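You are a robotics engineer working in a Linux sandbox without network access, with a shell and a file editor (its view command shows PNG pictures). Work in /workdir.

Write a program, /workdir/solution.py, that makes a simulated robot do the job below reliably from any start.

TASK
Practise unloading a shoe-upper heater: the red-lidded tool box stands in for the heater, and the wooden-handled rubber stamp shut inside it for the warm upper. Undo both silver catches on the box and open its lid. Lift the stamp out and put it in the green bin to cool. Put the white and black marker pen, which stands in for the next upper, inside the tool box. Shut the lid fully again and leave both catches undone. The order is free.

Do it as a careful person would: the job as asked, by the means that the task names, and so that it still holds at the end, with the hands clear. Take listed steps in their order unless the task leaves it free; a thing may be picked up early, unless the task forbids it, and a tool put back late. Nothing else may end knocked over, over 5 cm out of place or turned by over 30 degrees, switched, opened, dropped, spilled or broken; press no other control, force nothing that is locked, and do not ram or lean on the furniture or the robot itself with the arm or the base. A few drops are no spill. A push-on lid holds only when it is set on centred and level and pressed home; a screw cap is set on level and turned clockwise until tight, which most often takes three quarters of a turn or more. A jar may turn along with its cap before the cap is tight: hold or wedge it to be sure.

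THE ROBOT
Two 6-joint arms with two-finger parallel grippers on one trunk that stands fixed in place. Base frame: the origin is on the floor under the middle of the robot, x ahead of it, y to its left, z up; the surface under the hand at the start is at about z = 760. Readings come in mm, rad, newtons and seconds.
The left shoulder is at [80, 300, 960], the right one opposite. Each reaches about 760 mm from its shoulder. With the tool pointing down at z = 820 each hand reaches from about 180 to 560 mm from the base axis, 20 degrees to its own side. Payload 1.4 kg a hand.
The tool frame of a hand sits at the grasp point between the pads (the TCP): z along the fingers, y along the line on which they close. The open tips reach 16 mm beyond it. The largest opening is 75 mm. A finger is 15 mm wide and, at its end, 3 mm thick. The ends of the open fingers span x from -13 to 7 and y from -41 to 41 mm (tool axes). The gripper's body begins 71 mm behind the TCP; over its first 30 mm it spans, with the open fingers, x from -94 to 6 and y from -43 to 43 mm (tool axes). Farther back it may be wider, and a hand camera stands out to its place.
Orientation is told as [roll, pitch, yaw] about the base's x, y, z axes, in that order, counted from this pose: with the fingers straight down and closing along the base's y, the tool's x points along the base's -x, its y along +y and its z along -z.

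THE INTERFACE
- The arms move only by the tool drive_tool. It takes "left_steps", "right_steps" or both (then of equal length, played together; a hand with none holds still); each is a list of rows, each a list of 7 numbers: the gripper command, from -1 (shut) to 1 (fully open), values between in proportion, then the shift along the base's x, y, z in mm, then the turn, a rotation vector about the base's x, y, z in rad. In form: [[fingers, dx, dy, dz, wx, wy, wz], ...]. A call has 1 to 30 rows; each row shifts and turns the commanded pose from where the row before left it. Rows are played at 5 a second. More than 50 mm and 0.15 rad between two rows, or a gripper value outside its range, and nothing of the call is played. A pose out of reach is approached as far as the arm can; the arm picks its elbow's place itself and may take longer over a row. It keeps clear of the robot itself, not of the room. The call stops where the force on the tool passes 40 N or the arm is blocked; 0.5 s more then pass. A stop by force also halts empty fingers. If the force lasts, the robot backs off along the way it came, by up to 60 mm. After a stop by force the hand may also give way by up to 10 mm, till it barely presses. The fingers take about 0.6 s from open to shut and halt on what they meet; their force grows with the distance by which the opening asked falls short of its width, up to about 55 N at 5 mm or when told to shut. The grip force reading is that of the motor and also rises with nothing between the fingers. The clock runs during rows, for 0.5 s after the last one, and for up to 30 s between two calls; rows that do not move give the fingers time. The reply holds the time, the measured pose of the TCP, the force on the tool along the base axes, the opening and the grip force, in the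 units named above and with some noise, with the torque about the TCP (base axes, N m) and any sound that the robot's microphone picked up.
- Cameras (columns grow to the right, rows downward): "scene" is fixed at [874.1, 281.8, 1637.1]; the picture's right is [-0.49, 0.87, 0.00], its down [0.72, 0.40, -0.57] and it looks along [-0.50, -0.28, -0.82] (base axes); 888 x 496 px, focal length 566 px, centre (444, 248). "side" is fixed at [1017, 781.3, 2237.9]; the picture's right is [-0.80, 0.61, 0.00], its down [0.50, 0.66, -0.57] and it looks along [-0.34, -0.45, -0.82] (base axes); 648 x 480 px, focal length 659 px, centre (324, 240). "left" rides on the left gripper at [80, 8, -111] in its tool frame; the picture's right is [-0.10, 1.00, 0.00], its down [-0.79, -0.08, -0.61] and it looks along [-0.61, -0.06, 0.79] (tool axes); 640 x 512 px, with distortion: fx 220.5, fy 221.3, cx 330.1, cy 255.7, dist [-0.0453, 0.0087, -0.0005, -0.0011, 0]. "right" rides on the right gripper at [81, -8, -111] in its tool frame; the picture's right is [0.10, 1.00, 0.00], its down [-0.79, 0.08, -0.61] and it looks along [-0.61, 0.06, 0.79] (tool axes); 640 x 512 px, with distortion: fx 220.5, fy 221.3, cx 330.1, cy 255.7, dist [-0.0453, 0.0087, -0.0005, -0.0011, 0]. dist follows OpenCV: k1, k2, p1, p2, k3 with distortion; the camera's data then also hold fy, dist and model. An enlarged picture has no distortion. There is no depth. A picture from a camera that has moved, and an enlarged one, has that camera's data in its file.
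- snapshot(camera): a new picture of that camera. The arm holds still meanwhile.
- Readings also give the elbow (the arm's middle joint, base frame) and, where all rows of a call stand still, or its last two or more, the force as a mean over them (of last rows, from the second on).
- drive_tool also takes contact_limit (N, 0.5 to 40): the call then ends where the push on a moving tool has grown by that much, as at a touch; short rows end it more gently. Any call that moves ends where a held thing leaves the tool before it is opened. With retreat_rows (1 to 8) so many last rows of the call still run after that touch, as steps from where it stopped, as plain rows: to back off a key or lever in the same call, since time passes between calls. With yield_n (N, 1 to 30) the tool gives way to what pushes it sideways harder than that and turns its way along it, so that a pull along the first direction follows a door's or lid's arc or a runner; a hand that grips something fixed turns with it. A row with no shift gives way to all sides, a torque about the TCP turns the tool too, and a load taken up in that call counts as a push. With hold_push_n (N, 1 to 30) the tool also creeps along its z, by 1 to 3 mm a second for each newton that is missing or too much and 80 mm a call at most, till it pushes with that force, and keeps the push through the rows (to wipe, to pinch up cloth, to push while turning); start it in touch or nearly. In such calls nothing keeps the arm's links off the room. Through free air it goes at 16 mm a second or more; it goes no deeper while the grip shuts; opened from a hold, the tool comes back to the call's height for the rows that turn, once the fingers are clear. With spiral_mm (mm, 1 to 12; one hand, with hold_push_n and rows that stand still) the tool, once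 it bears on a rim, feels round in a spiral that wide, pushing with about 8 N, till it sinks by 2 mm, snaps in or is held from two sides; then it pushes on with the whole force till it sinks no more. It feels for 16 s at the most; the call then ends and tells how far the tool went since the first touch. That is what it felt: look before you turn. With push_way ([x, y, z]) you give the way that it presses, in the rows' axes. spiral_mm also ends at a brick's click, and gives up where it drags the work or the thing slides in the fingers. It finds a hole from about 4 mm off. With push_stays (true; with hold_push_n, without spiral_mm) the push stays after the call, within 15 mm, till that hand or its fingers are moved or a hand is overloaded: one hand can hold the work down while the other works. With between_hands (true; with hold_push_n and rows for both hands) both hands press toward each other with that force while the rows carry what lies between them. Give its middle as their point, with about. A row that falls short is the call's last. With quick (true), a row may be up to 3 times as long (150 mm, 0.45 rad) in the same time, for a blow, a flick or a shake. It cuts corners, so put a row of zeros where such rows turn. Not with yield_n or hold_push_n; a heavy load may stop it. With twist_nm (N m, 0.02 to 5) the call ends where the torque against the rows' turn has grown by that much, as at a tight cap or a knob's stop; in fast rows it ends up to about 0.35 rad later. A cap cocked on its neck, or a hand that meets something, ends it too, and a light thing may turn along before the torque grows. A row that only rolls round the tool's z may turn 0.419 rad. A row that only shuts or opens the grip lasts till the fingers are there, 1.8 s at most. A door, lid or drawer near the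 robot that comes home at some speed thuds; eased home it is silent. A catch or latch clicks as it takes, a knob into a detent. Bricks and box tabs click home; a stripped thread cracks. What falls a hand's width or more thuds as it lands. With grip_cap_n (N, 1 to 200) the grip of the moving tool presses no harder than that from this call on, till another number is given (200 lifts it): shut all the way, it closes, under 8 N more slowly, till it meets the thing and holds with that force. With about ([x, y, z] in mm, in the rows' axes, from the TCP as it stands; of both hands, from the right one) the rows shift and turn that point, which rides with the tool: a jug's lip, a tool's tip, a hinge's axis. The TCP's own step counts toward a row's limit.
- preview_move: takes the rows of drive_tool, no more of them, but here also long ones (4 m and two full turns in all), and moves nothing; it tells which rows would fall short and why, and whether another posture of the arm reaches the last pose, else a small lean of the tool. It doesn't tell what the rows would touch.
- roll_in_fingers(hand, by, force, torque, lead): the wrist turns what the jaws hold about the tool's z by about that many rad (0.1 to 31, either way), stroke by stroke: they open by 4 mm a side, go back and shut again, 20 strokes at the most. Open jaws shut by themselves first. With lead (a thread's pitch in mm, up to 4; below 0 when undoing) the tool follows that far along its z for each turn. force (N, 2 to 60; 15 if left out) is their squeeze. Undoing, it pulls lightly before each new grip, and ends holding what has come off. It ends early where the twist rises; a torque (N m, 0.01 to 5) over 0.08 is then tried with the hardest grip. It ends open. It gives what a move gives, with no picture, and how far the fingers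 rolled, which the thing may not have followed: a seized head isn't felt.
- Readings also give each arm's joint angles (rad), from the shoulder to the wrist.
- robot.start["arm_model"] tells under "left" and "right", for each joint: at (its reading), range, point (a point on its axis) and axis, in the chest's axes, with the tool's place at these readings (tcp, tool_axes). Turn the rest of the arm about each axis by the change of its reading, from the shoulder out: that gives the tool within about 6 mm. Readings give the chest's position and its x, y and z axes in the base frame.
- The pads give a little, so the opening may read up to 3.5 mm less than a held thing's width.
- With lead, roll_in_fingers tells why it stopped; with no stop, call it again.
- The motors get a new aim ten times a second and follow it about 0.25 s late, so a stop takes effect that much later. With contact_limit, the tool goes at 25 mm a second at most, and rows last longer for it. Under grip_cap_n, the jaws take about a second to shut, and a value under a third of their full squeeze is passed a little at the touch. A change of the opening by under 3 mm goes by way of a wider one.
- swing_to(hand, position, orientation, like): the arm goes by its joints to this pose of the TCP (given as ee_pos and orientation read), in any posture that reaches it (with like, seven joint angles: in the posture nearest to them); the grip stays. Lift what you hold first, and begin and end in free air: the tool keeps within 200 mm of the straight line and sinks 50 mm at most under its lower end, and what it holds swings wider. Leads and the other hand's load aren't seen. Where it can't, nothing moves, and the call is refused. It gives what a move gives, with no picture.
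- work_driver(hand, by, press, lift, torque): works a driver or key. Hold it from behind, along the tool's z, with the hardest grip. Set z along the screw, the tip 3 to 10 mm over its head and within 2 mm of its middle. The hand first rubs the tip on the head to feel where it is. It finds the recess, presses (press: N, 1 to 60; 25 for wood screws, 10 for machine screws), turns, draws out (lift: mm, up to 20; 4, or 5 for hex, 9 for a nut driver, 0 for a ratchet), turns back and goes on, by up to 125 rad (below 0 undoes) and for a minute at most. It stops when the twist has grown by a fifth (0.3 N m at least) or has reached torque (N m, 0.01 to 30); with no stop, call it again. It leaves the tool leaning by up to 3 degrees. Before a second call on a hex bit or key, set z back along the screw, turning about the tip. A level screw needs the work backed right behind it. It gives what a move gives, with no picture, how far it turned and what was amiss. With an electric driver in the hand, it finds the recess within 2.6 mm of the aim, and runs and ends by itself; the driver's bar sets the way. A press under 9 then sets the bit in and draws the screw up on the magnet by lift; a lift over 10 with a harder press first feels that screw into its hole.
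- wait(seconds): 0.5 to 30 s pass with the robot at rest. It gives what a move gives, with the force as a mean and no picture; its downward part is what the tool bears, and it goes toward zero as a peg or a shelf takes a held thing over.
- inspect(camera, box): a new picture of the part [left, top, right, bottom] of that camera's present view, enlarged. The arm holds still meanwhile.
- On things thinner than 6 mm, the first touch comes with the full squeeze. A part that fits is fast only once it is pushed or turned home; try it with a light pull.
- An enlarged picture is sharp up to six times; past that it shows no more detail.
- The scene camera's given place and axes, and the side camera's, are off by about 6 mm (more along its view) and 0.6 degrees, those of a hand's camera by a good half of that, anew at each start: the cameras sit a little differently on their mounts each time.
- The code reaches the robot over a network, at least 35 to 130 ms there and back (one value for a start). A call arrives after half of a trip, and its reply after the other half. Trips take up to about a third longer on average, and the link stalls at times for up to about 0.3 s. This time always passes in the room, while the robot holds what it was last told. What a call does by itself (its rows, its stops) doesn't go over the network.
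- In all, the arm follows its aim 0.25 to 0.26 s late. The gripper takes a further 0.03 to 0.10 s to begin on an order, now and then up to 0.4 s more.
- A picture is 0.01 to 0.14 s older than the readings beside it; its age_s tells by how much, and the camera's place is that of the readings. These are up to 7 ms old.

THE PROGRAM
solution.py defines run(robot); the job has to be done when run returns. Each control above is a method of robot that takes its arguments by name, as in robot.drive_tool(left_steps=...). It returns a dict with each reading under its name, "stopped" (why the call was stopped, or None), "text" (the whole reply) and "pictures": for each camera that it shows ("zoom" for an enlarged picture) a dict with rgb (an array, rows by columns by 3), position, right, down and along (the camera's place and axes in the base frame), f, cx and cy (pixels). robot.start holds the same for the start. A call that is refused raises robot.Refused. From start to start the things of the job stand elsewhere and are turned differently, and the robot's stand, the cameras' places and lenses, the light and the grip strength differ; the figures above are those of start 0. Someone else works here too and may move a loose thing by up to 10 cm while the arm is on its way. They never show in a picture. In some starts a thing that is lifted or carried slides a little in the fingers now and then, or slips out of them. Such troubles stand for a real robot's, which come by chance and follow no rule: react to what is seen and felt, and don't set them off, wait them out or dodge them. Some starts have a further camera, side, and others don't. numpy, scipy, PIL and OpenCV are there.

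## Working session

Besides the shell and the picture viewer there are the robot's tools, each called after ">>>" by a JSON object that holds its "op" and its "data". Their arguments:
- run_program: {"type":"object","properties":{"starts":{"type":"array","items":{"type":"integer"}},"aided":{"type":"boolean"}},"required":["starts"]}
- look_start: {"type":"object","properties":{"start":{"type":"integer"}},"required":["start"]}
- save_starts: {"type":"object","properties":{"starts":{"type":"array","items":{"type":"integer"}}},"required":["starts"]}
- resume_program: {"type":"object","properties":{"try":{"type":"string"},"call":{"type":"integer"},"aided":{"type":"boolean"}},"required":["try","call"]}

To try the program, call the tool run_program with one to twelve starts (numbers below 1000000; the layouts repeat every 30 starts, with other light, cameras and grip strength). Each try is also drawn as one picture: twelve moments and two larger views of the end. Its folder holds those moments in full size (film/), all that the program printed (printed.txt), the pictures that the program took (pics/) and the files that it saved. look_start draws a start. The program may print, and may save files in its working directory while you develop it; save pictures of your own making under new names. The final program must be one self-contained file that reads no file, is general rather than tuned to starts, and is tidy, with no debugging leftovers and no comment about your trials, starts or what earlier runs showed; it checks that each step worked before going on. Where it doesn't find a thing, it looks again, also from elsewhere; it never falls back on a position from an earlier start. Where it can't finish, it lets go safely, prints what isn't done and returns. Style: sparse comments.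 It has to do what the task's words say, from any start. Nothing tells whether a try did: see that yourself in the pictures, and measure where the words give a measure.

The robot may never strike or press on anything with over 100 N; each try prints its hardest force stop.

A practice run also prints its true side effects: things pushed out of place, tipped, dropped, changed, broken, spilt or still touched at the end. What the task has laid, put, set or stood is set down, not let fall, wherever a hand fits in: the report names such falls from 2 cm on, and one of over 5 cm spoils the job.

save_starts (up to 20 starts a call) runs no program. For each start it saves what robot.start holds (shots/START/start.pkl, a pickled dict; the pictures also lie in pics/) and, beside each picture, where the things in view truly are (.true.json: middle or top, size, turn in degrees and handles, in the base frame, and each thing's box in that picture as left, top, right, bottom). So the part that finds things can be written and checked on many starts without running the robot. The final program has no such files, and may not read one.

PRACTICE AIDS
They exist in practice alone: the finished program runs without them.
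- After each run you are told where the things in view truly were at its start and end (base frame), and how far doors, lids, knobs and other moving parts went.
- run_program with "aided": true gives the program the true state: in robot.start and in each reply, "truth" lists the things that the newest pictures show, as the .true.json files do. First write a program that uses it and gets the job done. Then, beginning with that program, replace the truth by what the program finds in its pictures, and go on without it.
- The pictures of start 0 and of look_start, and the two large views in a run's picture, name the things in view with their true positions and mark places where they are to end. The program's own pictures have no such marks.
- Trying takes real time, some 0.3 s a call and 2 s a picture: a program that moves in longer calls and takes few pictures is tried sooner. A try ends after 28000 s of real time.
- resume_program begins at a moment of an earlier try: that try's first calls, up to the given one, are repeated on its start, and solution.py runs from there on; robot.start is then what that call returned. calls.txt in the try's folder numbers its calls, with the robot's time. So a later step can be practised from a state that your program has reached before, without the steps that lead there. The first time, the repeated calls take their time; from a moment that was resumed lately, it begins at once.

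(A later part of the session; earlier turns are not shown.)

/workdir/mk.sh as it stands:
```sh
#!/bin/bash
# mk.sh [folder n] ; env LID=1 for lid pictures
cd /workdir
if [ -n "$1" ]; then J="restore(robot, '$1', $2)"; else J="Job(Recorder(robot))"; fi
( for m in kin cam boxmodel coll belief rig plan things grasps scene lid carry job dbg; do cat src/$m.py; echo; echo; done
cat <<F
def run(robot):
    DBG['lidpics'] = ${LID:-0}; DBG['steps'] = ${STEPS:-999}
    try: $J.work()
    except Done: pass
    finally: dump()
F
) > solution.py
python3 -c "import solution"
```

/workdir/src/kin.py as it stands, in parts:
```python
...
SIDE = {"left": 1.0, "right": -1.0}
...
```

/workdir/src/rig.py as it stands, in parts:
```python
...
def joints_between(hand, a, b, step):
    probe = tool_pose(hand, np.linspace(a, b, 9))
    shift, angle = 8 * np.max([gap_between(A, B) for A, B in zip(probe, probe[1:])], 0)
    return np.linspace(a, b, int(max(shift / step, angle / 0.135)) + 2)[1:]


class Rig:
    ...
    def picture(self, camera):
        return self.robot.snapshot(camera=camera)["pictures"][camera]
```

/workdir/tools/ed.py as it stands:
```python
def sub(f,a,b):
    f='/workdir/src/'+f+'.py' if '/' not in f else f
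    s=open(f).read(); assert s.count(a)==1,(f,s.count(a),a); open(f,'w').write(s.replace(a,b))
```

>>> {"op": "resume_program", "data": {"try": "036_start87", "call": 192, "aided": true}}

```text
start 87: the program ran to its end; ended at 305 s after 34 calls; force stops 0; side effects: none; picture: runs/038_start87/film.png
truly, at the start (base frame, mm): left tool box catch middle [450.0, 162.0, 880.0], turned to 0.1 degrees (shut 0.0, open 80.0); right tool box catch middle [450.0, -62.0, 880.0], turned to 0.1 degrees (shut 0.0, open 80.0); tool box lid middle [563.0, 50.0, 927.0], turned to -0.0 degrees (shut 0.0, open 105.0); counting bin middle [486.0, -267.0, 795.0], turned -129.0 degrees; marker pen middle [735.0, -92.0, 769.0], turned -125.0 degrees; tool box middle [562.0, 50.0, 821.0], turned -90.0 degrees; paper packing slip middle [462.0, -435.0, 760.0], its own corners [[407.0, -363.0, 761.0], [412.0, -511.0, 760.0], [517.0, -507.0, 760.0], [512.0, -359.0, 761.0]], 100% lying open; ink pad middle [770.0, -350.0, 768.0], turned -90.0 degrees; washer middle [659.0, 472.0, 772.0], turned 106.0 degrees; washer middle [644.0, 508.0, 770.0], turned -50.0 degrees; washer middle [698.0, 444.0, 768.0], turned -146.0 degrees; washer middle [671.0, 504.0, 770.0], turned 23.0 degrees; washer middle [655.0, 531.0, 771.0], turned 153.0 degrees; washer middle [687.0, 473.0, 772.0], turned 103.0 degrees; washer middle [695.0, 469.0, 770.0], turned 106.0 degrees; washer middle [721.0, 412.0, 774.0], turned 63.0 degrees
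truly, at the end (base frame, mm): left tool box catch middle [434.0, 172.0, 854.0], turned to 80.0 degrees (shut 0.0, open 80.0); right tool box catch middle [434.0, -52.0, 854.0], turned to 80.0 degrees (shut 0.0, open 80.0); tool box lid middle [736.0, 61.0, 978.0], turned to 105.0 degrees (shut 0.0, open 105.0); rubber stamp middle [484.0, -267.0, 803.0], turned -114.0 degrees; counting bin middle [480.0, -262.0, 795.0], turned -129.0 degrees; marker pen middle [586.0, -303.0, 769.0], turned -104.0 degrees; tool box middle [559.0, 61.0, 821.0], turned -90.0 degrees; paper packing slip middle [462.0, -435.0, 760.0], its own corners [[407.0, -363.0, 761.0], [412.0, -511.0, 760.0], [517.0, -507.0, 760.0], [512.0, -359.0, 761.0]], 100% lying open; ink pad middle [770.0, -350.0, 768.0], turned -90.0 degrees; battery fan speed dial middle [943.0, -320.0, 807.0], turned to 0.0 degrees (shut 0.0, open 120.0); battery fan middle [988.0, -374.0, 959.0], turned -140.0 degrees; battery fan vanes middle [961.0, -342.0, 1025.0], turned to 0.0 degrees (shut 0.0, open 180.0)
truly, parts that move: left tool box catch turns from 0 (shut) to 80 (open) degrees: 0.1 at the start, 0 to 80 on the way, 80 at the end; right tool box catch turns from 0 (shut) to 80 (open) degrees: 0.1 at the start, 0 to 80 on the way, 80 at the end; tool box lid turns from 0 (shut) to 105 (open) degrees: -0 at the start, -0 to 105 on the way, 105 at the end; battery fan vanes turns from 0 (shut) to 180 (open) degrees: 0 at the start, 0 to 0 on the way, 0 at the end; battery fan speed dial turns from 0 (shut) to 120 (open) degrees: 0 at the start, 0 to 0 on the way, 0 at the end
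289.4 [('', [-19.0, 6.2], [-1.3, 0.5, 6.9]), ('', [-19.2, 6.0], [-1.0, 0.3, 4.9]), ('', [-20.2, 6.0], [-0.6, 0.1, 1.5]), ('', [-21.9, 5.6], [-0.5, 0.0, 1.8]), ('', [-21.7, 5.0], [-0.2, -0.1, 1.6]), ('', [0.5, 0.0], [0.0, 0.0, 0.0]), ('', [0.5, 0.0], [0.0, 0.0, 0.0])]
296.2 [('', [10.3, -2.3], [-0.1, 0.1, 0.3]), ('', [10.3, -2.3], [-0.8, 0.4, -1.5]), ('', [10.3, -2.3], [-1.4, 0.6, -2.3]), ('', [8.3, -1.8], [-0.9, 0.6, -1.5]), ('', [3.7, -0.6], [-0.1, 0.1, -0.2]), ('', [0.7, 0.0], [-0.1, 0.1, -0.1]), ('', [0.5, -0.0], [0.0, 0.0, 0.0])]
301.5 [('', [1.1, -0.4], [0.0, -0.1, -0.3]), ('', [0.6, -0.2], [0.0, -0.1, -0.3]), ('', [0.6, -0.2], [0.0, -0.1, -0.2]), ('', [0.6, -0.2], [0.0, -0.1, -0.2]), ('', [0.6, -0.2], [0.0, -0.1, -0.2]), ('', [0.6, -0.1], [0.0, 0.0, -0.1]), ('', [0.5, 0.0], [0.0, 0.0, 0.0])]
```

```bash
cd /workdir/tools; python3 - <<'E'
from ed import sub
sub('rig','''    return np.linspace(a, b, int(max(shift / step, angle / 0.135)) + 2)[1:]''','''    return np.linspace(a, b, int(max(shift / step, angle / 0.135, np.abs(b - a)[:3].max() / 0.1)) + 2)[1:]


def eased(aims):
    """A way with its first and last leg cut finer, so that the soft arm doesn't swing about."""
    if len(aims) < 4 or np.array_equal(aims[0], aims[-1]):
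        return aims
    return np.vstack([aims[0], 0.65 * aims[0] + 0.35 * aims[1], aims[1:-1],
                      aims[-1] + np.outer([0.45, 0.13, 0], aims[-2] - aims[-1])])''')
sub('rig','''        aims = np.vstack([joints_between(hand, a, b, 42) for a, b in zip(aims, aims[1:])])
''','''        aims = eased(np.vstack([aims[0]] + [joints_between(hand, a, b, 42) for a, b in zip(aims, aims[1:])]))[1:]
''')
sub('rig','''    def picture(self, camera):
''','''    def picture(self, camera):
        if camera in SIDE:
            self.now = self.robot.wait(seconds=0.8)
''')
E
cd ..; ./mk.sh
```

```text
(no output)
```

>>> {"op": "run_program", "data": {"starts": [24,28,34,48], "aided": true}}

```text
start 24: the program ran to its end; ended at 501 s after 313 calls; force stops 0; side effects: none; picture: runs/039_start24/film.png
truly, at the start (base frame, mm): left tool box catch middle [574.0, 150.0, 880.0], turned to 0.1 degrees (shut 0.0, open 80.0); right tool box catch middle [416.0, -9.0, 880.0], turned to 0.1 degrees (shut 0.0, open 80.0); tool box lid middle [575.0, -9.0, 927.0], turned to -0.0 degrees (shut 0.0, open 105.0); counting bin middle [297.0, -164.0, 795.0], turned 33.0 degrees; marker pen middle [544.0, -308.0, 769.0], turned 13.0 degrees; tool box middle [575.0, -9.0, 821.0], turned -135.0 degrees; ink pad middle [438.0, -438.0, 768.0], turned -135.0 degrees; paper packing slip middle [161.0, -281.0, 760.0], its own corners [[173.0, -191.0, 761.0], [72.0, -299.0, 760.0], [148.0, -371.0, 760.0], [249.0, -262.0, 761.0]], 100% lying open; battery fan speed dial middle [582.0, -540.0, 807.0], turned to 0.0 degrees (shut 0.0, open 120.0); battery fan vanes middle [579.0, -568.0, 1025.0], turned to 0.0 degrees (shut 0.0, open 180.0); battery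 fan middle [576.0, -609.0, 959.0], turned 175.0 degrees; reject bin middle [732.0, -484.0, 805.0], turned -135.0 degrees; small washer middle [788.0, -373.0, 765.0], turned -113.0 degrees; small washer middle [816.0, -382.0, 766.0], turned -84.0 degrees
truly, at the end (base frame, mm): left tool box catch middle [561.0, 172.0, 854.0], turned to 80.0 degrees (shut 0.0, open 80.0); right tool box catch middle [407.0, 9.0, 854.0], turned to 80.0 degrees (shut 0.0, open 80.0); tool box lid middle [575.0, 4.0, 927.0], turned to -0.0 degrees (shut 0.0, open 105.0); rubber stamp middle [294.0, -163.0, 803.0], turned -101.0 degrees; counting bin middle [297.0, -164.0, 795.0], turned 33.0 degrees; tool box middle [575.0, 4.0, 821.0], turned -133.0 degrees; battery fan vanes middle [579.0, -568.0, 1025.0], turned to 0.0 degrees (shut 0.0, open 180.0); ink pad middle [438.0, -438.0, 768.0], turned -135.0 degrees; paper packing slip middle [161.0, -281.0, 760.0], its own corners [[173.0, -191.0, 761.0], [72.0, -299.0, 760.0], [148.0, -371.0, 760.0], [249.0, -262.0, 761.0]], 100% lying open; battery fan middle [576.0, -609.0, 959.0], turned 175.0 degrees; battery fan speed dial middle [582.0, -540.0, 807.0], turned to 0.0 degrees (shut 0.0, open 120.0)
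truly, parts that move: left tool box catch turns from 0 (shut) to 80 (open) degrees: 0.1 at the start, 0 to 80 on the way, 80 at the end; right tool box catch turns from 0 (shut) to 80 (open) degrees: 0.1 at the start, 0 to 80 on the way, 80 at the end; tool box lid turns from 0 (shut) to 105 (open) degrees: -0 at the start, -0 to 105 on the way, -0 at the end; battery fan speed dial turns from 0 (shut) to 120 (open) degrees: 0 at the start, 0 to 0 on the way, 0 at the end; battery fan vanes turns from 0 (shut) to 180 (open) degrees: 0 at the start, 0 to 0 on the way, 0 at the end
While moving the stamp from the tool box to the green bin: stopped in row 16 (left hand): the arm was blocked; the commanded pose is now the measured one.
While shutting the lid with both catches undone: the fingers don't hold the lid.
While shutting the lid with both catches undone: the fingers don't hold the lid.

start 28: the program ran to its end; ended at 514 s after 276 calls; force stops 0; side effects: none; picture: runs/039_start28/film.png
truly, at the start (base frame, mm): left tool box catch middle [574.0, 150.0, 880.0], turned to 0.1 degrees (shut 0.0, open 80.0); right tool box catch middle [416.0, -9.0, 880.0], turned to 0.1 degrees (shut 0.0, open 80.0); tool box lid middle [575.0, -9.0, 927.0], turned to -0.0 degrees (shut 0.0, open 105.0); counting bin middle [292.0, -155.0, 795.0], turned 33.0 degrees; marker pen middle [597.0, -308.0, 769.0], turned 135.0 degrees; tool box middle [575.0, -9.0, 821.0], turned -135.0 degrees; ink pad middle [438.0, -438.0, 768.0], turned -135.0 degrees; paper packing slip middle [161.0, -281.0, 760.0], its own corners [[173.0, -191.0, 761.0], [72.0, -299.0, 760.0], [148.0, -371.0, 760.0], [249.0, -262.0, 761.0]], 100% lying open; battery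 fan speed dial middle [582.0, -540.0, 807.0], turned to 0.0 degrees (shut 0.0, open 120.0); battery fan vanes middle [579.0, -568.0, 1025.0], turned to 0.0 degrees (shut 0.0, open 180.0); battery fan middle [576.0, -609.0, 959.0], turned 175.0 degrees; reject bin middle [732.0, -484.0, 805.0], turned -135.0 degrees; rusty small nut middle [728.0, -509.0, 769.0], turned -90.0 degrees; small washer middle [788.0, -373.0, 765.0], turned -113.0 degrees; small washer middle [807.0, -362.0, 766.0], turned -105.0 degrees; small washer middle [810.0, -341.0, 765.0], turned -88.0 degrees
truly, at the end (base frame, mm): left tool box catch middle [558.0, 165.0, 854.0], turned to 80.0 degrees (shut 0.0, open 80.0); right tool box catch middle [399.0, 8.0, 854.0], turned to 80.0 degrees (shut 0.0, open 80.0); tool box lid middle [567.0, -3.0, 927.0], turned to -0.0 degrees (shut 0.0, open 105.0); rubber stamp middle [294.0, -154.0, 803.0], turned -31.0 degrees; counting bin middle [292.0, -155.0, 795.0], turned 33.0 degrees; tool box middle [566.0, -3.0, 821.0], turned -135.0 degrees; battery fan vanes middle [579.0, -568.0, 1025.0], turned to 0.0 degrees (shut 0.0, open 180.0); ink pad middle [438.0, -438.0, 768.0], turned -135.0 degrees; paper packing slip middle [161.0, -281.0, 760.0], its own corners [[173.0, -191.0, 761.0], [72.0, -299.0, 760.0], [148.0, -371.0, 760.0], [249.0, -262.0, 761.0]], 100% lying open; battery fan middle [576.0, -609.0, 959.0], turned 175.0 degrees; battery fan speed dial middle [582.0, -540.0, 807.0], turned to 0.0 degrees (shut 0.0, open 120.0)
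truly, parts that move: left tool box catch turns from 0 (shut) to 80 (open) degrees: 0.1 at the start, 0 to 80 on the way, 80 at the end; right tool box catch turns from 0 (shut) to 80 (open) degrees: 0.1 at the start, 0 to 80 on the way, 80 at the end; tool box lid turns from 0 (shut) to 105 (open) degrees: -0 at the start, -0 to 105 on the way, -0 at the end; battery fan speed dial turns from 0 (shut) to 120 (open) degrees: 0 at the start, 0 to 0 on the way, 0 at the end; battery fan vanes turns from 0 (shut) to 180 (open) degrees: 0 at the start, 0 to 0 on the way, 0 at the end

start 34: the program ran to its end; ended at 659 s after 423 calls; force stops 0; side effects: none; picture: runs/039_start34/film.png
truly, at the start (base frame, mm): left tool box catch middle [500.0, 212.0, 880.0], turned to 0.1 degrees (shut 0.0, open 80.0); right tool box catch middle [500.0, -12.0, 880.0], turned to 0.1 degrees (shut 0.0, open 80.0); tool box lid middle [613.0, 100.0, 927.0], turned to -0.0 degrees (shut 0.0, open 105.0); counting bin middle [514.0, -222.0, 795.0], turned -16.0 degrees; marker pen middle [717.0, -194.0, 769.0], turned 87.0 degrees; tool box middle [612.0, 100.0, 821.0], turned -90.0 degrees; paper packing slip middle [512.0, -385.0, 760.0], its own corners [[457.0, -313.0, 761.0], [462.0, -461.0, 760.0], [567.0, -457.0, 760.0], [562.0, -309.0, 761.0]], 100% lying open; washer middle [771.0, 462.0, 774.0], turned 63.0 degrees; ink pad middle [820.0, -300.0, 768.0], turned -90.0 degrees; washer middle [721.0, 554.0, 770.0], turned 23.0 degrees; washer middle [705.0, 581.0, 771.0], turned 153.0 degrees; washer middle [775.0, 486.0, 772.0], turned 100.0 degrees; washer middle [732.0, 561.0, 768.0], turned 17.0 degrees; washer middle [723.0, 579.0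, 765.0], turned 152.0 degrees; washer middle [770.0, 516.0, 772.0], turned -175.0 degrees; washer middle [753.0, 547.0, 771.0], turned -28.0 degrees
truly, at the end (base frame, mm): left tool box catch middle [498.0, 210.0, 854.0], turned to 80.0 degrees (shut 0.0, open 80.0); right tool box catch middle [502.0, -14.0, 854.0], turned to 80.0 degrees (shut 0.0, open 80.0); tool box lid middle [625.0, 100.0, 927.0], turned to -0.0 degrees (shut 0.0, open 105.0); counting bin middle [514.0, -222.0, 795.0], turned -16.0 degrees; tool box middle [625.0, 100.0, 821.0], turned -89.0 degrees; paper packing slip middle [512.0, -385.0, 760.0], its own corners [[457.0, -313.0, 761.0], [462.0, -461.0, 760.0], [567.0, -457.0, 760.0], [562.0, -309.0, 761.0]], 100% lying open
truly, parts that move: left tool box catch turns from 0 (shut) to 80 (open) degrees: 0.1 at the start, 0 to 80 on the way, 80 at the end; right tool box catch turns from 0 (shut) to 80 (open) degrees: 0.1 at the start, 0 to 80 on the way, 80 at the end; tool box lid turns from 0 (shut) to 105 (open) degrees: -0 at the start, -0 to 105 on the way, -0 at the end; battery fan vanes turns from 0 (shut) to 180 (open) degrees: 0 at the start, 0 to 0 on the way, 0 at the end; battery fan speed dial turns from 0 (shut) to 120 (open) degrees: 0 at the start, 0 to 0 on the way, 0 at the end
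While moving the stamp from the tool box to the green bin: stopped in row 7 (left hand): the arm was blocked (hand on something outside); the commanded pose is now the measured one.
While moving the stamp from the tool box to the green bin: the lid doesn't come up with the finger.
While moving the stamp from the tool box to the green bin: the finger doesn't get past the lid's lip.
While moving the stamp from the tool box to the green bin: the lid doesn't come up with the finger.
While moving the stamp from the tool box to the green bin: the finger doesn't get past the lid's lip.
Not done: moving the stamp from the tool box to the green bin.
While putting the marker pen in the tool box: the finger doesn't get past the lid's lip.

start 48: the program ran to its end; ended at 518 s after 298 calls; force stops 0; side effects: none; picture: runs/039_start48/film.png
truly, at the start (base frame, mm): left tool box catch middle [610.0, 256.0, 880.0], turned to 0.1 degrees (shut 0.0, open 80.0); right tool box catch middle [451.0, 97.0, 880.0], turned to 0.1 degrees (shut 0.0, open 80.0); tool box lid middle [610.0, 97.0, 927.0], turned to -0.0 degrees (shut 0.0, open 105.0); counting bin middle [348.0, -66.0, 795.0], turned -55.0 degrees; marker pen middle [642.0, -177.0, 769.0], turned 161.0 degrees; tool box middle [610.0, 97.0, 821.0], turned -135.0 degrees; ink pad middle [474.0, -332.0, 768.0], turned -135.0 degrees; paper packing slip middle [196.0, -175.0, 760.0], its own corners [[208.0, -85.0, 761.0], [107.0, -193.0, 760.0], [184.0, -265.0, 760.0], [285.0, -156.0, 761.0]], 100% lying open; battery fan speed dial middle [617.0, -433.0, 807.0], turned to 0.0 degrees (shut 0.0, open 120.0); battery fan middle [611.0, -503.0, 959.0], turned 175.0 degrees; battery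 fan vanes middle [615.0, -462.0, 1025.0], turned to 0.0 degrees (shut 0.0, open 180.0); reject bin middle [767.0, -378.0, 805.0], turned -135.0 degrees; rusty small nut middle [764.0, -403.0, 769.0], turned -90.0 degrees; small washer middle [823.0, -267.0, 765.0], turned -113.0 degrees
truly, at the end (base frame, mm): left tool box catch middle [596.0, 268.0, 854.0], turned to 80.0 degrees (shut 0.0, open 80.0); right tool box catch middle [437.0, 111.0, 854.0], turned to 80.0 degrees (shut 0.0, open 80.0); tool box lid middle [605.0, 100.0, 927.0], turned to -0.0 degrees (shut 0.0, open 105.0); rubber stamp middle [347.0, -63.0, 803.0], turned -132.0 degrees; counting bin middle [348.0, -66.0, 795.0], turned -55.0 degrees; tool box middle [605.0, 101.0, 821.0], turned -135.0 degrees; battery fan vanes middle [615.0, -462.0, 1025.0], turned to 0.0 degrees (shut 0.0, open 180.0); ink pad middle [474.0, -332.0, 768.0], turned -135.0 degrees; battery fan middle [611.0, -503.0, 959.0], turned 175.0 degrees; paper packing slip middle [196.0, -175.0, 760.0], its own corners [[208.0, -85.0, 761.0], [107.0, -193.0, 760.0], [184.0, -265.0, 760.0], [285.0, -156.0, 761.0]], 100% lying open; battery fan speed dial middle [617.0, -433.0, 807.0], turned to 0.0 degrees (shut 0.0, open 120.0)
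truly, parts that move: left tool box catch turns from 0 (shut) to 80 (open) degrees: 0.1 at the start, -0 to 80 on the way, 80 at the end; right tool box catch turns from 0 (shut) to 80 (open) degrees: 0.1 at the start, 0 to 80 on the way, 80 at the end; tool box lid turns from 0 (shut) to 105 (open) degrees: -0 at the start, -0 to 105 on the way, -0 at the end; battery fan speed dial turns from 0 (shut) to 120 (open) degrees: 0 at the start, 0 to 0 on the way, 0 at the end; battery fan vanes turns from 0 (shut) to 180 (open) degrees: 0 at the start, 0 to 0 on the way, 0 at the end
```

```bash
cd /workdir && ls && wc -l src/*.py && cat mk.sh && ./nn 39.34 | head -150
```

```text
mk.sh
nn
notes.txt
pics
runs
shots
sm
solution.py
src
src_v0
src_v1
src_v2
start0
tools
v
  170 src/belief.py
  169 src/boxmodel.py
   76 src/cam.py
  255 src/carry.py
   53 src/coll.py
   72 src/dbg.py
   73 src/grasps.py
  139 src/job.py
  120 src/kin.py
  244 src/lid.py
   99 src/plan.py
  159 src/rig.py
  195 src/scene.py
  204 src/things.py
 2028 total
#!/bin/bash
# mk.sh [folder n] ; env LID=1 for lid pictures
cd /workdir
if [ -n "$1" ]; then J="restore(robot, '$1', $2)"; else J="Job(Recorder(robot))"; fi
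( for m in kin cam boxmodel coll belief rig plan things grasps scene lid carry job dbg; do cat src/$m.py; echo; echo; done
cat <<F
def run(robot):
    DBG['lidpics'] = ${LID:-0}; DBG['steps'] = ${STEPS:-999}
    try: $J.work()
    except Done: pass
    finally: dump()
F
) > solution.py
python3 -c "import solution"
0 == checkpoint
24 green bin [514.7 -222.7 795] match 0.92 share 0.83 [10847]
24 green bin [514.2 -222.9 795] match 0.92 share 0.84 [10920]
24 survey green bin [322.7 -97.8 35] up 1.0 err [0.2 -0.9 0] yaw 1
24 marker pen [715.3 -193.9 769] match 0.64 share 0.61 [482]
24 marker pen [985.4 -141.4 769] match 0.44 share 0.42 [-43]
24 survey marker pen None
24 == checkpoint
28 marker pen [712 -192.1 769] match 0.77 share 0.22 [197]
28 marker pen [985.5 -179.6 769] match 0.51 share 0.44 [98]
28 seek marker pen [292.2 100.4 9] up 1.0 err [-5 1.9 0] yaw -0
28 == checkpoint
28 == checkpoint
33 come_to_box 20 True
33 catch 112.0 2.14 box [610.7 99.9] -89.9 true [615 100] -90.0 [0.1, 0.1, -0.0]
43 snap 8 [109.4 -156.3 113.7]
50 catch 112.0 0.85 box [610.6 99.8] -89.9 true [615 100] -90.0 [0.1, 80.0, -0.0]
56 come_to_box 20 True
56 catch -112.0 1.22 box [610.4 100.1] -89.9 true [615 100] -90.0 [0.1, 80.0, -0.0]
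56 stroke left [0 90 0 0 80]
61 come_to_box 20 True
69 @ ('lift', 4) tip [-1.1 -104.1 127.8] depth 0 a 1.0 lag [-10 -50.7] 74.8 
70 stopped stopped in row 7 (left hand): the arm was blocked (hand on something outside); the commanded pose is now the measured one
76 read_lid [0.95, 0.03]
76 place_box [3, 3, 0.012] box [610 100.6] -90.2 true [614 100] -90.0 [0.0, 80.0, -0.0]
76 TROUBLE stopped in row 7 (left hand): the arm was blocked (hand on something outside); the commanded pose is now the measured one
76 == checkpoint
81 come_to_box 19 True
81 catch 112.0 0.89 box [609.7 100.2] -90.2 true [614 100] -90.0 [0.0, 80.0, -0.0]
86 come_to_box 20 True
86 catch -112.0 1.24 box [609.7 100.5] -90.2 true [614 100] -90.0 [0.0, 80.0, -0.0]
86 stroke left [0 90 0 0 80]
91 come_to_box 20 True
98 @ ('lift', 4) tip [-0.7 -104.7 128.8] depth 0 a 1.3 lag [-10.8 -49.4] 74.8 
99 @ ('lift', 10) tip [-1.6 -108.7 130.2] depth 0 a 1.6 lag [-6.6 -53.2] 74.8 
105 read_lid [0.96, 0.01]
105 place_box [3, 3, 0.012] box [608.3 101.7] -90.6 true [613 102.8] -91.0 [0.0, 80.0, -0.0]
105 TROUBLE the lid doesn't come up with the finger
105 == checkpoint
110 come_to_box 18 True
110 catch 112.0 0.89 box [608.3 101.5] -90.6 true [613 102.8] -91.0 [0.0, 80.0, -0.0]
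115 come_to_box 18 True
115 catch -112.0 1.24 box [608.3 101.7] -90.6 true [613 102.8] -91.0 [0.0, 80.0, -0.0]
115 stroke left [0 90 0 0 80]
120 come_to_box 18 True
127 @ ('lift', 4) tip [-2.4 -105.1 128.3] depth 0 a 1.2 lag [-10.9 -50.2] 74.8 
128 @ ('lift', 10) tip [-2.3 -97.9 169.8] depth 0 a 12.7 lag [-2.5 -14.5] 74.8 
129 @ ('lift', 20) tip [-2.1 -93.7 180] depth 1 a 15.6 lag [-3.4 -34.8] 74.8 
130 @ ('carry', 32, 14) tip [0.1 -54.7 254.6] depth 1 a 38.9 lag [-1.2 -6.7] 74.8 
131 @ ('carry', 20, (1)) tip [-1.2 -84.7 218.3] depth 0 a 26.3 lag [0.7 3.7] 74.8 
132 @ ('carry', 10, (1)) tip [2.2 -91.1 189.1] depth 0 a 18.3 lag [0.1 -0.5] 74.8 
133 @ ('carry', 4, (1)) tip [5.9 -86.4 181.2] depth 7 a 16.3 lag [-2.1 4.7] 75.0 
134 @ ('carry', 2, (1)) tip [6.5 -86.8 180] depth 7 a 16.0 lag [-0 23.5] 74.9 
135 @ ('carry', 2, (-3)) tip [5.2 -96.3 154.9] depth 3 a 8.8 lag [-2 1.6] 75.0 
137 @ down tip [-0.2 -108.6 109.4] depth 0 a -3.9 lag [0.1 6.7] 75.0 
143 read_lid [0.96, 0.05]
143 place_box [3, 3, 0.012] box [619 100] -90.1 true [624 100] -90.0 [0.1, 80.0, -0.0]
143 TROUBLE the finger doesn't get past the lid's lip
143 == checkpoint
148 come_to_box 20 True
148 catch 112.0 0.88 box [618.9 99.8] -90.1 true [624 100] -90.0 [0.1, 80.0, -0.0]
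153 come_to_box 20 True
153 catch -112.0 1.24 box [618.9 99.9] -90.1 true [624 100] -90.0 [0.1, 80.0, -0.0]
153 stroke left [0 90 0 0 88]
158 come_to_box 21 True
166 @ ('lift', 4) tip [-1.1 -105.2 128.3] depth 0 a 1.2 lag [-11.1 -50.8] 75.0 
167 @ ('lift', 10) tip [-1.1 -98.4 172.6] depth 0 a 13.4 lag [-3.5 -11.9] 75.0 
173 read_lid [0.96, 0.0]
173 place_box [3, 3, 0.012] box [620.1 100.1] -90.1 true [625 100] -90.0 [0.1, 80.0, -0.0]
173 TROUBLE the lid doesn't come up with the finger
173 == checkpoint
178 come_to_box 20 True
178 catch 112.0 0.9 box [620.1 100] -90.1 true [625 100] -90.0 [0.1, 80.0, -0.0]
183 come_to_box 20 True
183 catch -112.0 1.33 box [620.2 100.2] -90.1 true [625 100] -90.0 [0.1, 80.0, -0.0]
183 stroke left [0 90 0 0 88]
188 come_to_box 20 True
196 @ ('lift', 4) tip [-2 -105.3 128.1] depth 0 a 1.1 lag [-10.8 -51] 75.0 
197 @ ('lift', 10) tip [-0.3 -98.5 168.8] depth 0 a 12.4 lag [-3 -15.6] 75.0 
198 @ ('lift', 20) tip [0.2 -91.2 195.7] depth 0 a 20.0 lag [-4.2 -19.9] 75.0 
199 @ ('carry', 32, 14) tip [0.1 -55 255.6] depth 0 a 39.3 lag [-1.8 -6] 75.0 
200 @ ('carry', 20, (0)) tip [-0.6 -85.9 220.9] depth 0 a 26.8 lag [0.4 6.3] 75.0 
201 @ ('carry', 10, (0)) tip [1.2 -92.8 185.7] depth 0 a 17.3 lag [-0.6 0.9] 75.0 
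202 @ ('carry', 4, (0)) tip [7.7 -87.6 183.1] depth 6 a 16.8 lag [-2.3 5.9] 74.9 
203 @ ('carry', 2, (0)) tip [7.4 -87.4 181.7] depth 6 a 16.4 lag [0.5 24.7] 74.7 
204 @ ('carry', 2, (-4)) tip [7.8 -89 181.3] depth 5 a 16.3 lag [2.9 29.1] 74.6 
206 @ down tip [10.2 -88.5 178.8] depth 6 a 15.6 lag [11 77.8] 73.7 
207 @ ('carry', 2, (-11)) tip [4.9 -104.6 159.4] depth 0 a 9.5 lag [0.1 0.4] 75.3 
209 @ down tip [-0.9 -116.9 111.8] depth 0 a -3.1 lag [-0.6 6.6] 75.3 
215 read_lid [0.96, 0.02]
215 place_box [3, 3, 0.012] box [625.9 99.5] -89.9 true [631 100] -90.0 [0.0, 80.0, -0.0]
215 TROUBLE the finger doesn't get past the lid's lip
215 == checkpoint
215 == checkpoint
220 come_to_box 21 True
220 catch 112.0 0.89 box [625.8 99.4] -89.9 true [631 100] -90.0 [0.0, 80.0, -0.0]
225 come_to_box 21 True
225 catch -112.0 1.27 box [625.8 99.5] -89.9 true [631 100] -90.0 [0.0, 80.0, -0.0]
225 stroke left [0 90 0 0 88]
230 come_to_box 21 True
238 @ ('lift', 4) tip [-0.1 -105.7 128.5] depth 0 a 1.2 lag [-11.6 -50.8] 75.3 
239 @ ('lift', 10) tip [-0.3 -98.6 168.1] depth 0 a 12.2 lag [-2.7 -16.3] 75.3 
240 @ ('lift', 20) tip [1.6 -92 203.2] depth 0 a 21.8 lag [-5.7 -11.9] 75.3 
241 @ ('carry', 32, 14) tip [1.7 -56.1 254.3] depth 0 a 38.8 lag [-2.7 -7] 75.3 
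242 @ ('carry', 20, (0)) tip [0.6 -87.2 220.1] depth 0 a 26.4 lag [-1 5.8] 75.3 
243 @ ('carry', 10, (0)) tip [2.3 -93.6 189.2] depth 0 a 18.1 lag [-2.7 3.6] 75.3 
244 @ ('carry', 4, (0)) tip [8.8 -87.8 183.4] depth 5 a 16.9 lag [-2.4 7.3] 75.2 
245 @ ('carry', 2, (0)) tip [8.4 -88.5 181.6] depth 5 a 16.3 lag [-0.6 24.2] 74.8 
246 @ ('carry', 2, (-4)) tip [9.5 -89.5 181.1] depth 4 a 16.2 lag [2.1 28.3] 74.7 
248 @ down tip [10.6 -89.1 178.1] depth 6 a 15.4 lag [10.1 77.4] 74.5 
249 @ ('carry', 2, (-11)) tip [5.9 -105.5 158] depth 0 a 9.1 lag [0 -1.3] 75.0 
251 @ down tip [-0.3 -116.7 112.4] depth 0 a -3.0 lag [-0.6 7.2] 75.0 
257 read_lid [0.95, 0.02]
257 place_box [3, 3, 0.012] box [630 98.9] -89.7 true [635 99] -90.0 [0.0, 80.0, -0.0]
257 TROUBLE the finger doesn't get past the lid's lip
257 == checkpoint
262 come_to_box 21 True
262 catch 112.0 0.88 box [630 98.9] -89.7 true [635 99] -90.0 [0.0, 80.0, -0.0]
267 come_to_box 21 True
267 catch -112.0 2.61 box [630 99] -89.7 true [635 99] -90.0 [0.0, 80.0, -0.0]
277 snap 6.5 [-116 -162.7 101.1]
284 catch -112.0 0.66 box [630.3 98.3] -89.8 true [635 99] -90.0 [80.0, 80.0, -0.0]
285 stroke left [0 90 0 0 80]
290 come_to_box 22 True
298 @ ('lift', 4) tip [1.1 -102.9 141.1] depth 0 a 4.7 lag [-10.1 -38.4] 74.9 
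299 @ ('lift', 10) tip [-1.6 -100.6 162.2] depth 0 a 10.5 lag [-3.6 -22.4] 74.9 
300 @ ('lift', 20) tip [-3 -91.7 190.4] depth 0 a 18.6 lag [-3.4 -25.4] 74.9 
301 @ ('carry', 32, 14) tip [0.1 -59.2 231.7] depth 13 a 31.1 lag [-2.2 -28.7] 74.8 
302 @ ('carry', 44, (20)) tip [0.8 -26.7 270.6] depth 15 a 44.7 lag [-3.5 -14.6] 57.9 
303 @ ('carry', 54, (20)) tip [1 0.6 292.5] depth 19 a 53.3 lag [-1.6 -18.5] 40.3 
304 @ ('carry', 62, (21)) tip [1.6 24.8 307.6] depth 23 a 60.0 lag [-2.6 -15.4] 24.7 
305 @ pinch tip [2.4 25.2 308.7] depth 21 a 60.8 lag [-1.1 -19.8] 13.0 
306 @ ('swing', 72, (26.0)) tip [1.9 63.3 325.1] depth 22 a 71.9 lag [-4.8 1] 9.9 
307 @ ('swing', 80, (26.0)) tip [2.1 91.5 330.1] depth 26 a 78.8 lag [-4.9 2.2] 10.0 
308 @ ('swing', 87.5, (26.75)) tip [1.6 118.6 330.4] depth 36 a 83.5 lag [-4.8 0.6] 10.5 
309 @ ('swing', 95, (27.5)) tip [2.5 145.1 326.8] depth 51 a 86.8 lag [-5 -2.6] 11.7 
318 read_lid [0.0, 1.0]
318 place_box [3, 3, 0.012] box [625.7 99.8] -89.6 true [630 99.2] -89.0 [80.0, 80.0, 105.0]
318 == checkpoint
318 grasp right 45274 [20.7 -0 20.2] z [-1.8 4.3 -8.8] y [3.8 8.6 3.4]
323 green bin [512 -224 795] match 0.93 share 0.77 [5172]
323 green bin [512.1 -223.8 795] match 0.93 share 0.76 [5029]
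323 again green bin [323 -115.6 35] up 1.0 err [-1.9 -1.8 0] yaw 2
323 marker pen [712.9 -194.9 769] match 0.60 share 0.58 [514]
323 marker pen [712.9 -195.6 769] match 0.61 share 0.59 [513]
323 again marker pen [296.1 85.3 9] up 1.0 err [-4.1 -1.6 0] yaw -1
323 grasp right 45274 [20.7 -0 20.2] z [-1.8 4.3 -8.8] y [3.9 8.5 3.4]
328 green bin [510.8 -225.2 795] match 0.90 share 0.56 [3469]
328 green bin [510.7 -226.2 795] match 0.90 share 0.57 [3537]
328 again green bin [325.4 -117 35] up 1.0 err [-3.3 -4.2 0] yaw -0
```

```bash
cd /workdir && cat src/job.py src/dbg.py
```

```text
class Job:
    """Each task picks its next step from what is seen and held, so that a failed step is simply made up for."""

    def __init__(self, robot):
        self.scene = Scene(robot)
        self.rig = self.scene.rig
        self.surveyed = False

    def holder(self):
        """The hand that still holds something; an empty one is opened."""
        rig = self.rig
        for hand, held in rig.held.items():
            if held and not grips(rig, hand, held.shape):
                self.scene.lose(held.shape, rig.tool(hand))
                rig.held[hand] = None
            if not rig.held[hand] and rig.asked[hand] < FULL_OPENING:
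                rig.set_fingers(hand, FULL_OPENING)
        return next((hand for hand in SIDE if rig.held[hand]), None)

    def undo_catches(self):
        if self.scene.box_is_aside:
            slide_box(self.scene, self.scene.home)
        for x in CATCH_X[::-1]:
            undo_catch(self.scene, x)

    def open_box(self):
        self.undo_catches()
        open_lid(self.scene)

    def pen_cost(self, lid):
        return min(option[0].min() for option in grasp_options(self.scene, PEN, lid))

    def look_round(self, holder):
        if not self.surveyed:
            self.scene.survey()
            self.surveyed = True
        if self.scene.where[BIN] is None:
            self.scene.seek(BIN)
        return True

    def lay_pen_ready(self, holder):
        """Moves the pen if the open lid would be in the way of grasping it; for that the box may have to go aside."""
        scene = self.scene
        if holder:
            put(scene, holder, on_bench)
        elif scene.where[PEN] is None:
            scene.seek(PEN)
        elif scene.lid_is_open or scene.pen_is_in_box() or self.pen_cost(LID_OPEN) < min(self.pen_cost(0) + 2, CRAMPED):
            return True
        elif self.pen_cost(0) > CRAMPED and not scene.box_is_aside:
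            slide_box(scene, scene.home @ pose(p=[-88, -10, 0]))
        else:
            pick(scene, PEN)

    def unload(self, holder):
        scene = self.scene
        if holder:
            put(scene, holder, in_bin)
        elif scene.set_down[STAMP] and scene.stamp_is_in_bin():
            return True
        elif not scene.lid_is_open:
            self.open_box()
        elif scene.where[STAMP] is None:
            scene.seek(STAMP)
        else:
            pick(scene, STAMP)

    def load(self, holder):
        scene = self.scene
        if scene.set_down[PEN] and scene.pen_is_in_box():
            return True
        elif not scene.lid_is_open:
            if self.lay_pen_ready(holder):
                self.open_box()
        elif holder == "right":
            pass_pen(scene, holder)
        elif holder:
            put(scene, holder, in_box)
        elif scene.where[PEN] is None:
            scene.seek(PEN)
        elif self.pen_cost(LID_OPEN) > CRAMPED and not scene.pen_is_in_box():
            shut_lid(scene)
        else:
            pick(scene, PEN)

    def close_box(self, holder):
        if self.scene.lid_is_open:
            shut_lid(self.scene)
        self.undo_catches()
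        if self.scene.lid_is_ajar():
            open_lid(self.scene)
            shut_lid(self.scene)
            raise Trouble("the lid stood ajar")
        return True

    def let_go(self, holder):
        if not holder:
            return True
        try:
            put(self.scene, holder, on_bench)
        except Trouble:
            if self.holder():
                put_below(self.scene, holder)

    def stand_clear(self, holder):
        for hand in SIDE:
            self.scene.swing(hand, REST)
        return True

    def attempt(self, task, step):
        """Repeats a step until it tells that its task is done, or has failed too often."""
        if skipped(task): return True
        troubles = 0
        for _ in range(25):
            try:
                checkpoint(self, task)
                if step(self.holder()):
                    return True
            except (Trouble, ValueError, self.rig.robot.Refused) as trouble:
                print(f"While {task}: {trouble}.")
                note("TROUBLE", trouble)
                troubles += 1
                if troubles == 5:
                    break
        print(f"Not done: {task}.")
        return False

    def work(self):
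        if self.attempt("finding the tool box and the green bin", self.look_round):
            for task, step in (("laying the marker pen within reach", self.lay_pen_ready),
                               ("moving the stamp from the tool box to the green bin", self.unload),
                               ("putting the marker pen in the tool box", self.load),
                               ("shutting the lid with both catches undone", self.close_box)):
                if not self.attempt(task, step) and not self.attempt("setting down what is held", self.let_go):
                    print("Not done: the rest of the job.")
                    return
        else:
            print("Not done: the whole job.")
        self.attempt("taking the hands clear", self.stand_clear)
import pickle, time
np.set_printoptions(precision=1, suppress=True, linewidth=170)
DBG = dict(views=[], calls=[], truth={}, out=open('notes.txt', 'w'), n=0)
def note(*a, level=1, view=None, camera=None, rig=None, cand=None):
    if view is not None:
        DBG['views'].append(dict(n=DBG['n'], camera=camera, T=view.T.copy(), box=rig.belief.box, lid=rig.belief.lid, fitted=getattr(view,'fitted',None),
            q={h: rig.joints(h) for h in SIDE}, op={h: rig.opening(h) for h in SIDE}, load={h: bulk_of(rig.held[h]) for h in SIDE}))
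        return
    print(DBG['n'], *a, file=DBG['out'], flush=True)
    if level < 1: print(*a)
class Recorder:
    def __init__(s, robot):
        s.r = robot; s.start = robot.start; s.Refused = robot.Refused; s.keep('start', {}, robot.start)
    def keep(s, name, kw, o):
        for t in o.get('truth', []): DBG['truth'][t['name']] = t
        c = {k: v for k, v in o.items() if k != 'pictures'}
        c['pictures'] = {k: {a: b for a, b in p.items() if a != 'rgb'} for k, p in o.get('pictures', {}).items()}
        DBG['calls'].append((name, kw, c))
        if o.get('heard'): note('heard', o['heard'])
        if o.get('stopped'): note('stopped', o['stopped'])
    def __getattr__(s, name):
        def f(**kw):
            o = getattr(s.r, name)(**kw); DBG['n'] += 1; s.keep(name, kw, o); return o
        return f
def dump():
    pickle.dump({k: DBG[k] for k in ('views', 'calls')}, open('log.pkl', 'wb'))
TN = {'marker pen': 'marker pen', 'stamp': 'rubber stamp', 'green bin': 'counting bin'}
def off(scene, shape):
    T = scene.where[shape]; t = DBG['truth'].get(TN[shape.name])
    if T is None: return None
    s = f"{apply(inverse(scene.box), T[:3, 3])} up {T[2,2]:.1f}"
    if t: s += f" err {T[:3, 3] - t['centre']} yaw {(np.degrees(np.arctan2(T[1, 0], T[0, 0])) - t['yaw'] + 90) % 180 - 90:.0f}"
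    return s
def truth(scene):
    T = DBG['truth']; b = scene.box
    s = f"box {b[:2, 3]} {np.degrees(np.arctan2(b[1, 0], b[0, 0])):.1f}"
    if 'tool box lid' in T and 'tool box' in T:
        a = np.radians(T['tool box']['yaw']); p = np.array(T['tool box lid']['pivot'])[:2] - 106 * np.array([-np.sin(a), np.cos(a)])
        s += f" true {p} {T['tool box']['yaw']} " + str([T[n]['now'] for n in ['left tool box catch', 'right tool box catch', 'tool box lid'] if n in T])
    return s
def note_lid(st, tag):
    rig, h = st.rig, st.hand
    if DBG.get('lidpics'): rig.robot.snapshot(camera='scene')
    T = inverse(st.scene.box) @ rig.tool(h); tip = apply(T, [0, -np.sign(T[2, 1]) * rig.opening(h) / 2, 16]); e = tip - st.depth() * T[:3, 2] - HINGE
    note('@', tag, 'tip', tip, 'depth', st.depth(), f'a {np.degrees(np.arctan2(e[2], -e[1])):.1f}', 'lag', (rig.lag(h) @ st.scene.box[:3, :3])[1:], rig.opening(h), truth(st.scene) if DBG.get('lidpics') else '')
BYSHAPE = ('where', 'lost_at', 'set_down')
class Done(BaseException): pass
def skipped(task):
    if DBG.get('resume') not in (None, task): return True
    DBG['resume'] = None
def checkpoint(job, task):
    DBG['task'] = task; checkpoint0(job); DBG['steps'] -= 1
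    if DBG['steps'] < 0: raise Done
def checkpoint0(job):
    rig, sc = job.rig, job.scene; r = rig.robot
    st = dict(n=DBG['n'], task=DBG['task'], job={k: v for k, v in job.__dict__.items() if k not in ('rig', 'scene')},
              scene={k: v for k, v in sc.__dict__.items() if k not in ('rig', 'belief', 'bench_views') + BYSHAPE}, byshape={k: {s.name: T for s, T in getattr(sc, k).items()} for k in BYSHAPE},
              rig={k: v for k, v in rig.__dict__.items() if k not in ('belief', 'robot', 'held', 'now')}, now={k: v for k, v in rig.now.items() if k != 'pictures'},
              held={h: v and (v.shape.name, *v[1:]) for h, v in rig.held.items()}, belief=rig.belief.__dict__)
    pickle.dump(st, open(f"{DBG['n']}.ckpt", 'wb')); note('== checkpoint')
    if getattr(sc, 'bench_views', None) and not DBG.get('bv'): DBG['bv'] = 1; pickle.dump([v.__dict__ for v in sc.bench_views], open('bv.pkl', 'wb'))
def restore(robot, folder, n):
    import os
    st = pickle.load(open(f'/workdir/runs/{folder}/{n}.ckpt', 'rb')); S = {s.name: s for s in (PEN, STAMP, BIN)}
    r = Recorder(robot); r.start = dict(st['now'], pictures={c: None for c in st['rig']['fixed_cameras']}); job = Job(r); DBG['n'] = n
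    job.__dict__.update(st['job']); job.scene.__dict__.update(st['scene']); job.rig.__dict__.update(st['rig']); job.rig.belief.__dict__.update(st['belief'])
    for a, d in st['byshape'].items(): setattr(job.scene, a, {S[k]: T for k, T in d.items()})
    DBG['resume'] = st['task']; job.rig.held = {h: v and Held(S[v[0]], *v[1:]) for h, v in st['held'].items()}
    if os.path.exists(f'/workdir/runs/{folder}/bv.pkl'):
        for d in pickle.load(open(f'/workdir/runs/{folder}/bv.pkl', 'rb')):
            v = View.__new__(View); v.__dict__.update(d); job.scene.bench_views.append(v)
    return job
```

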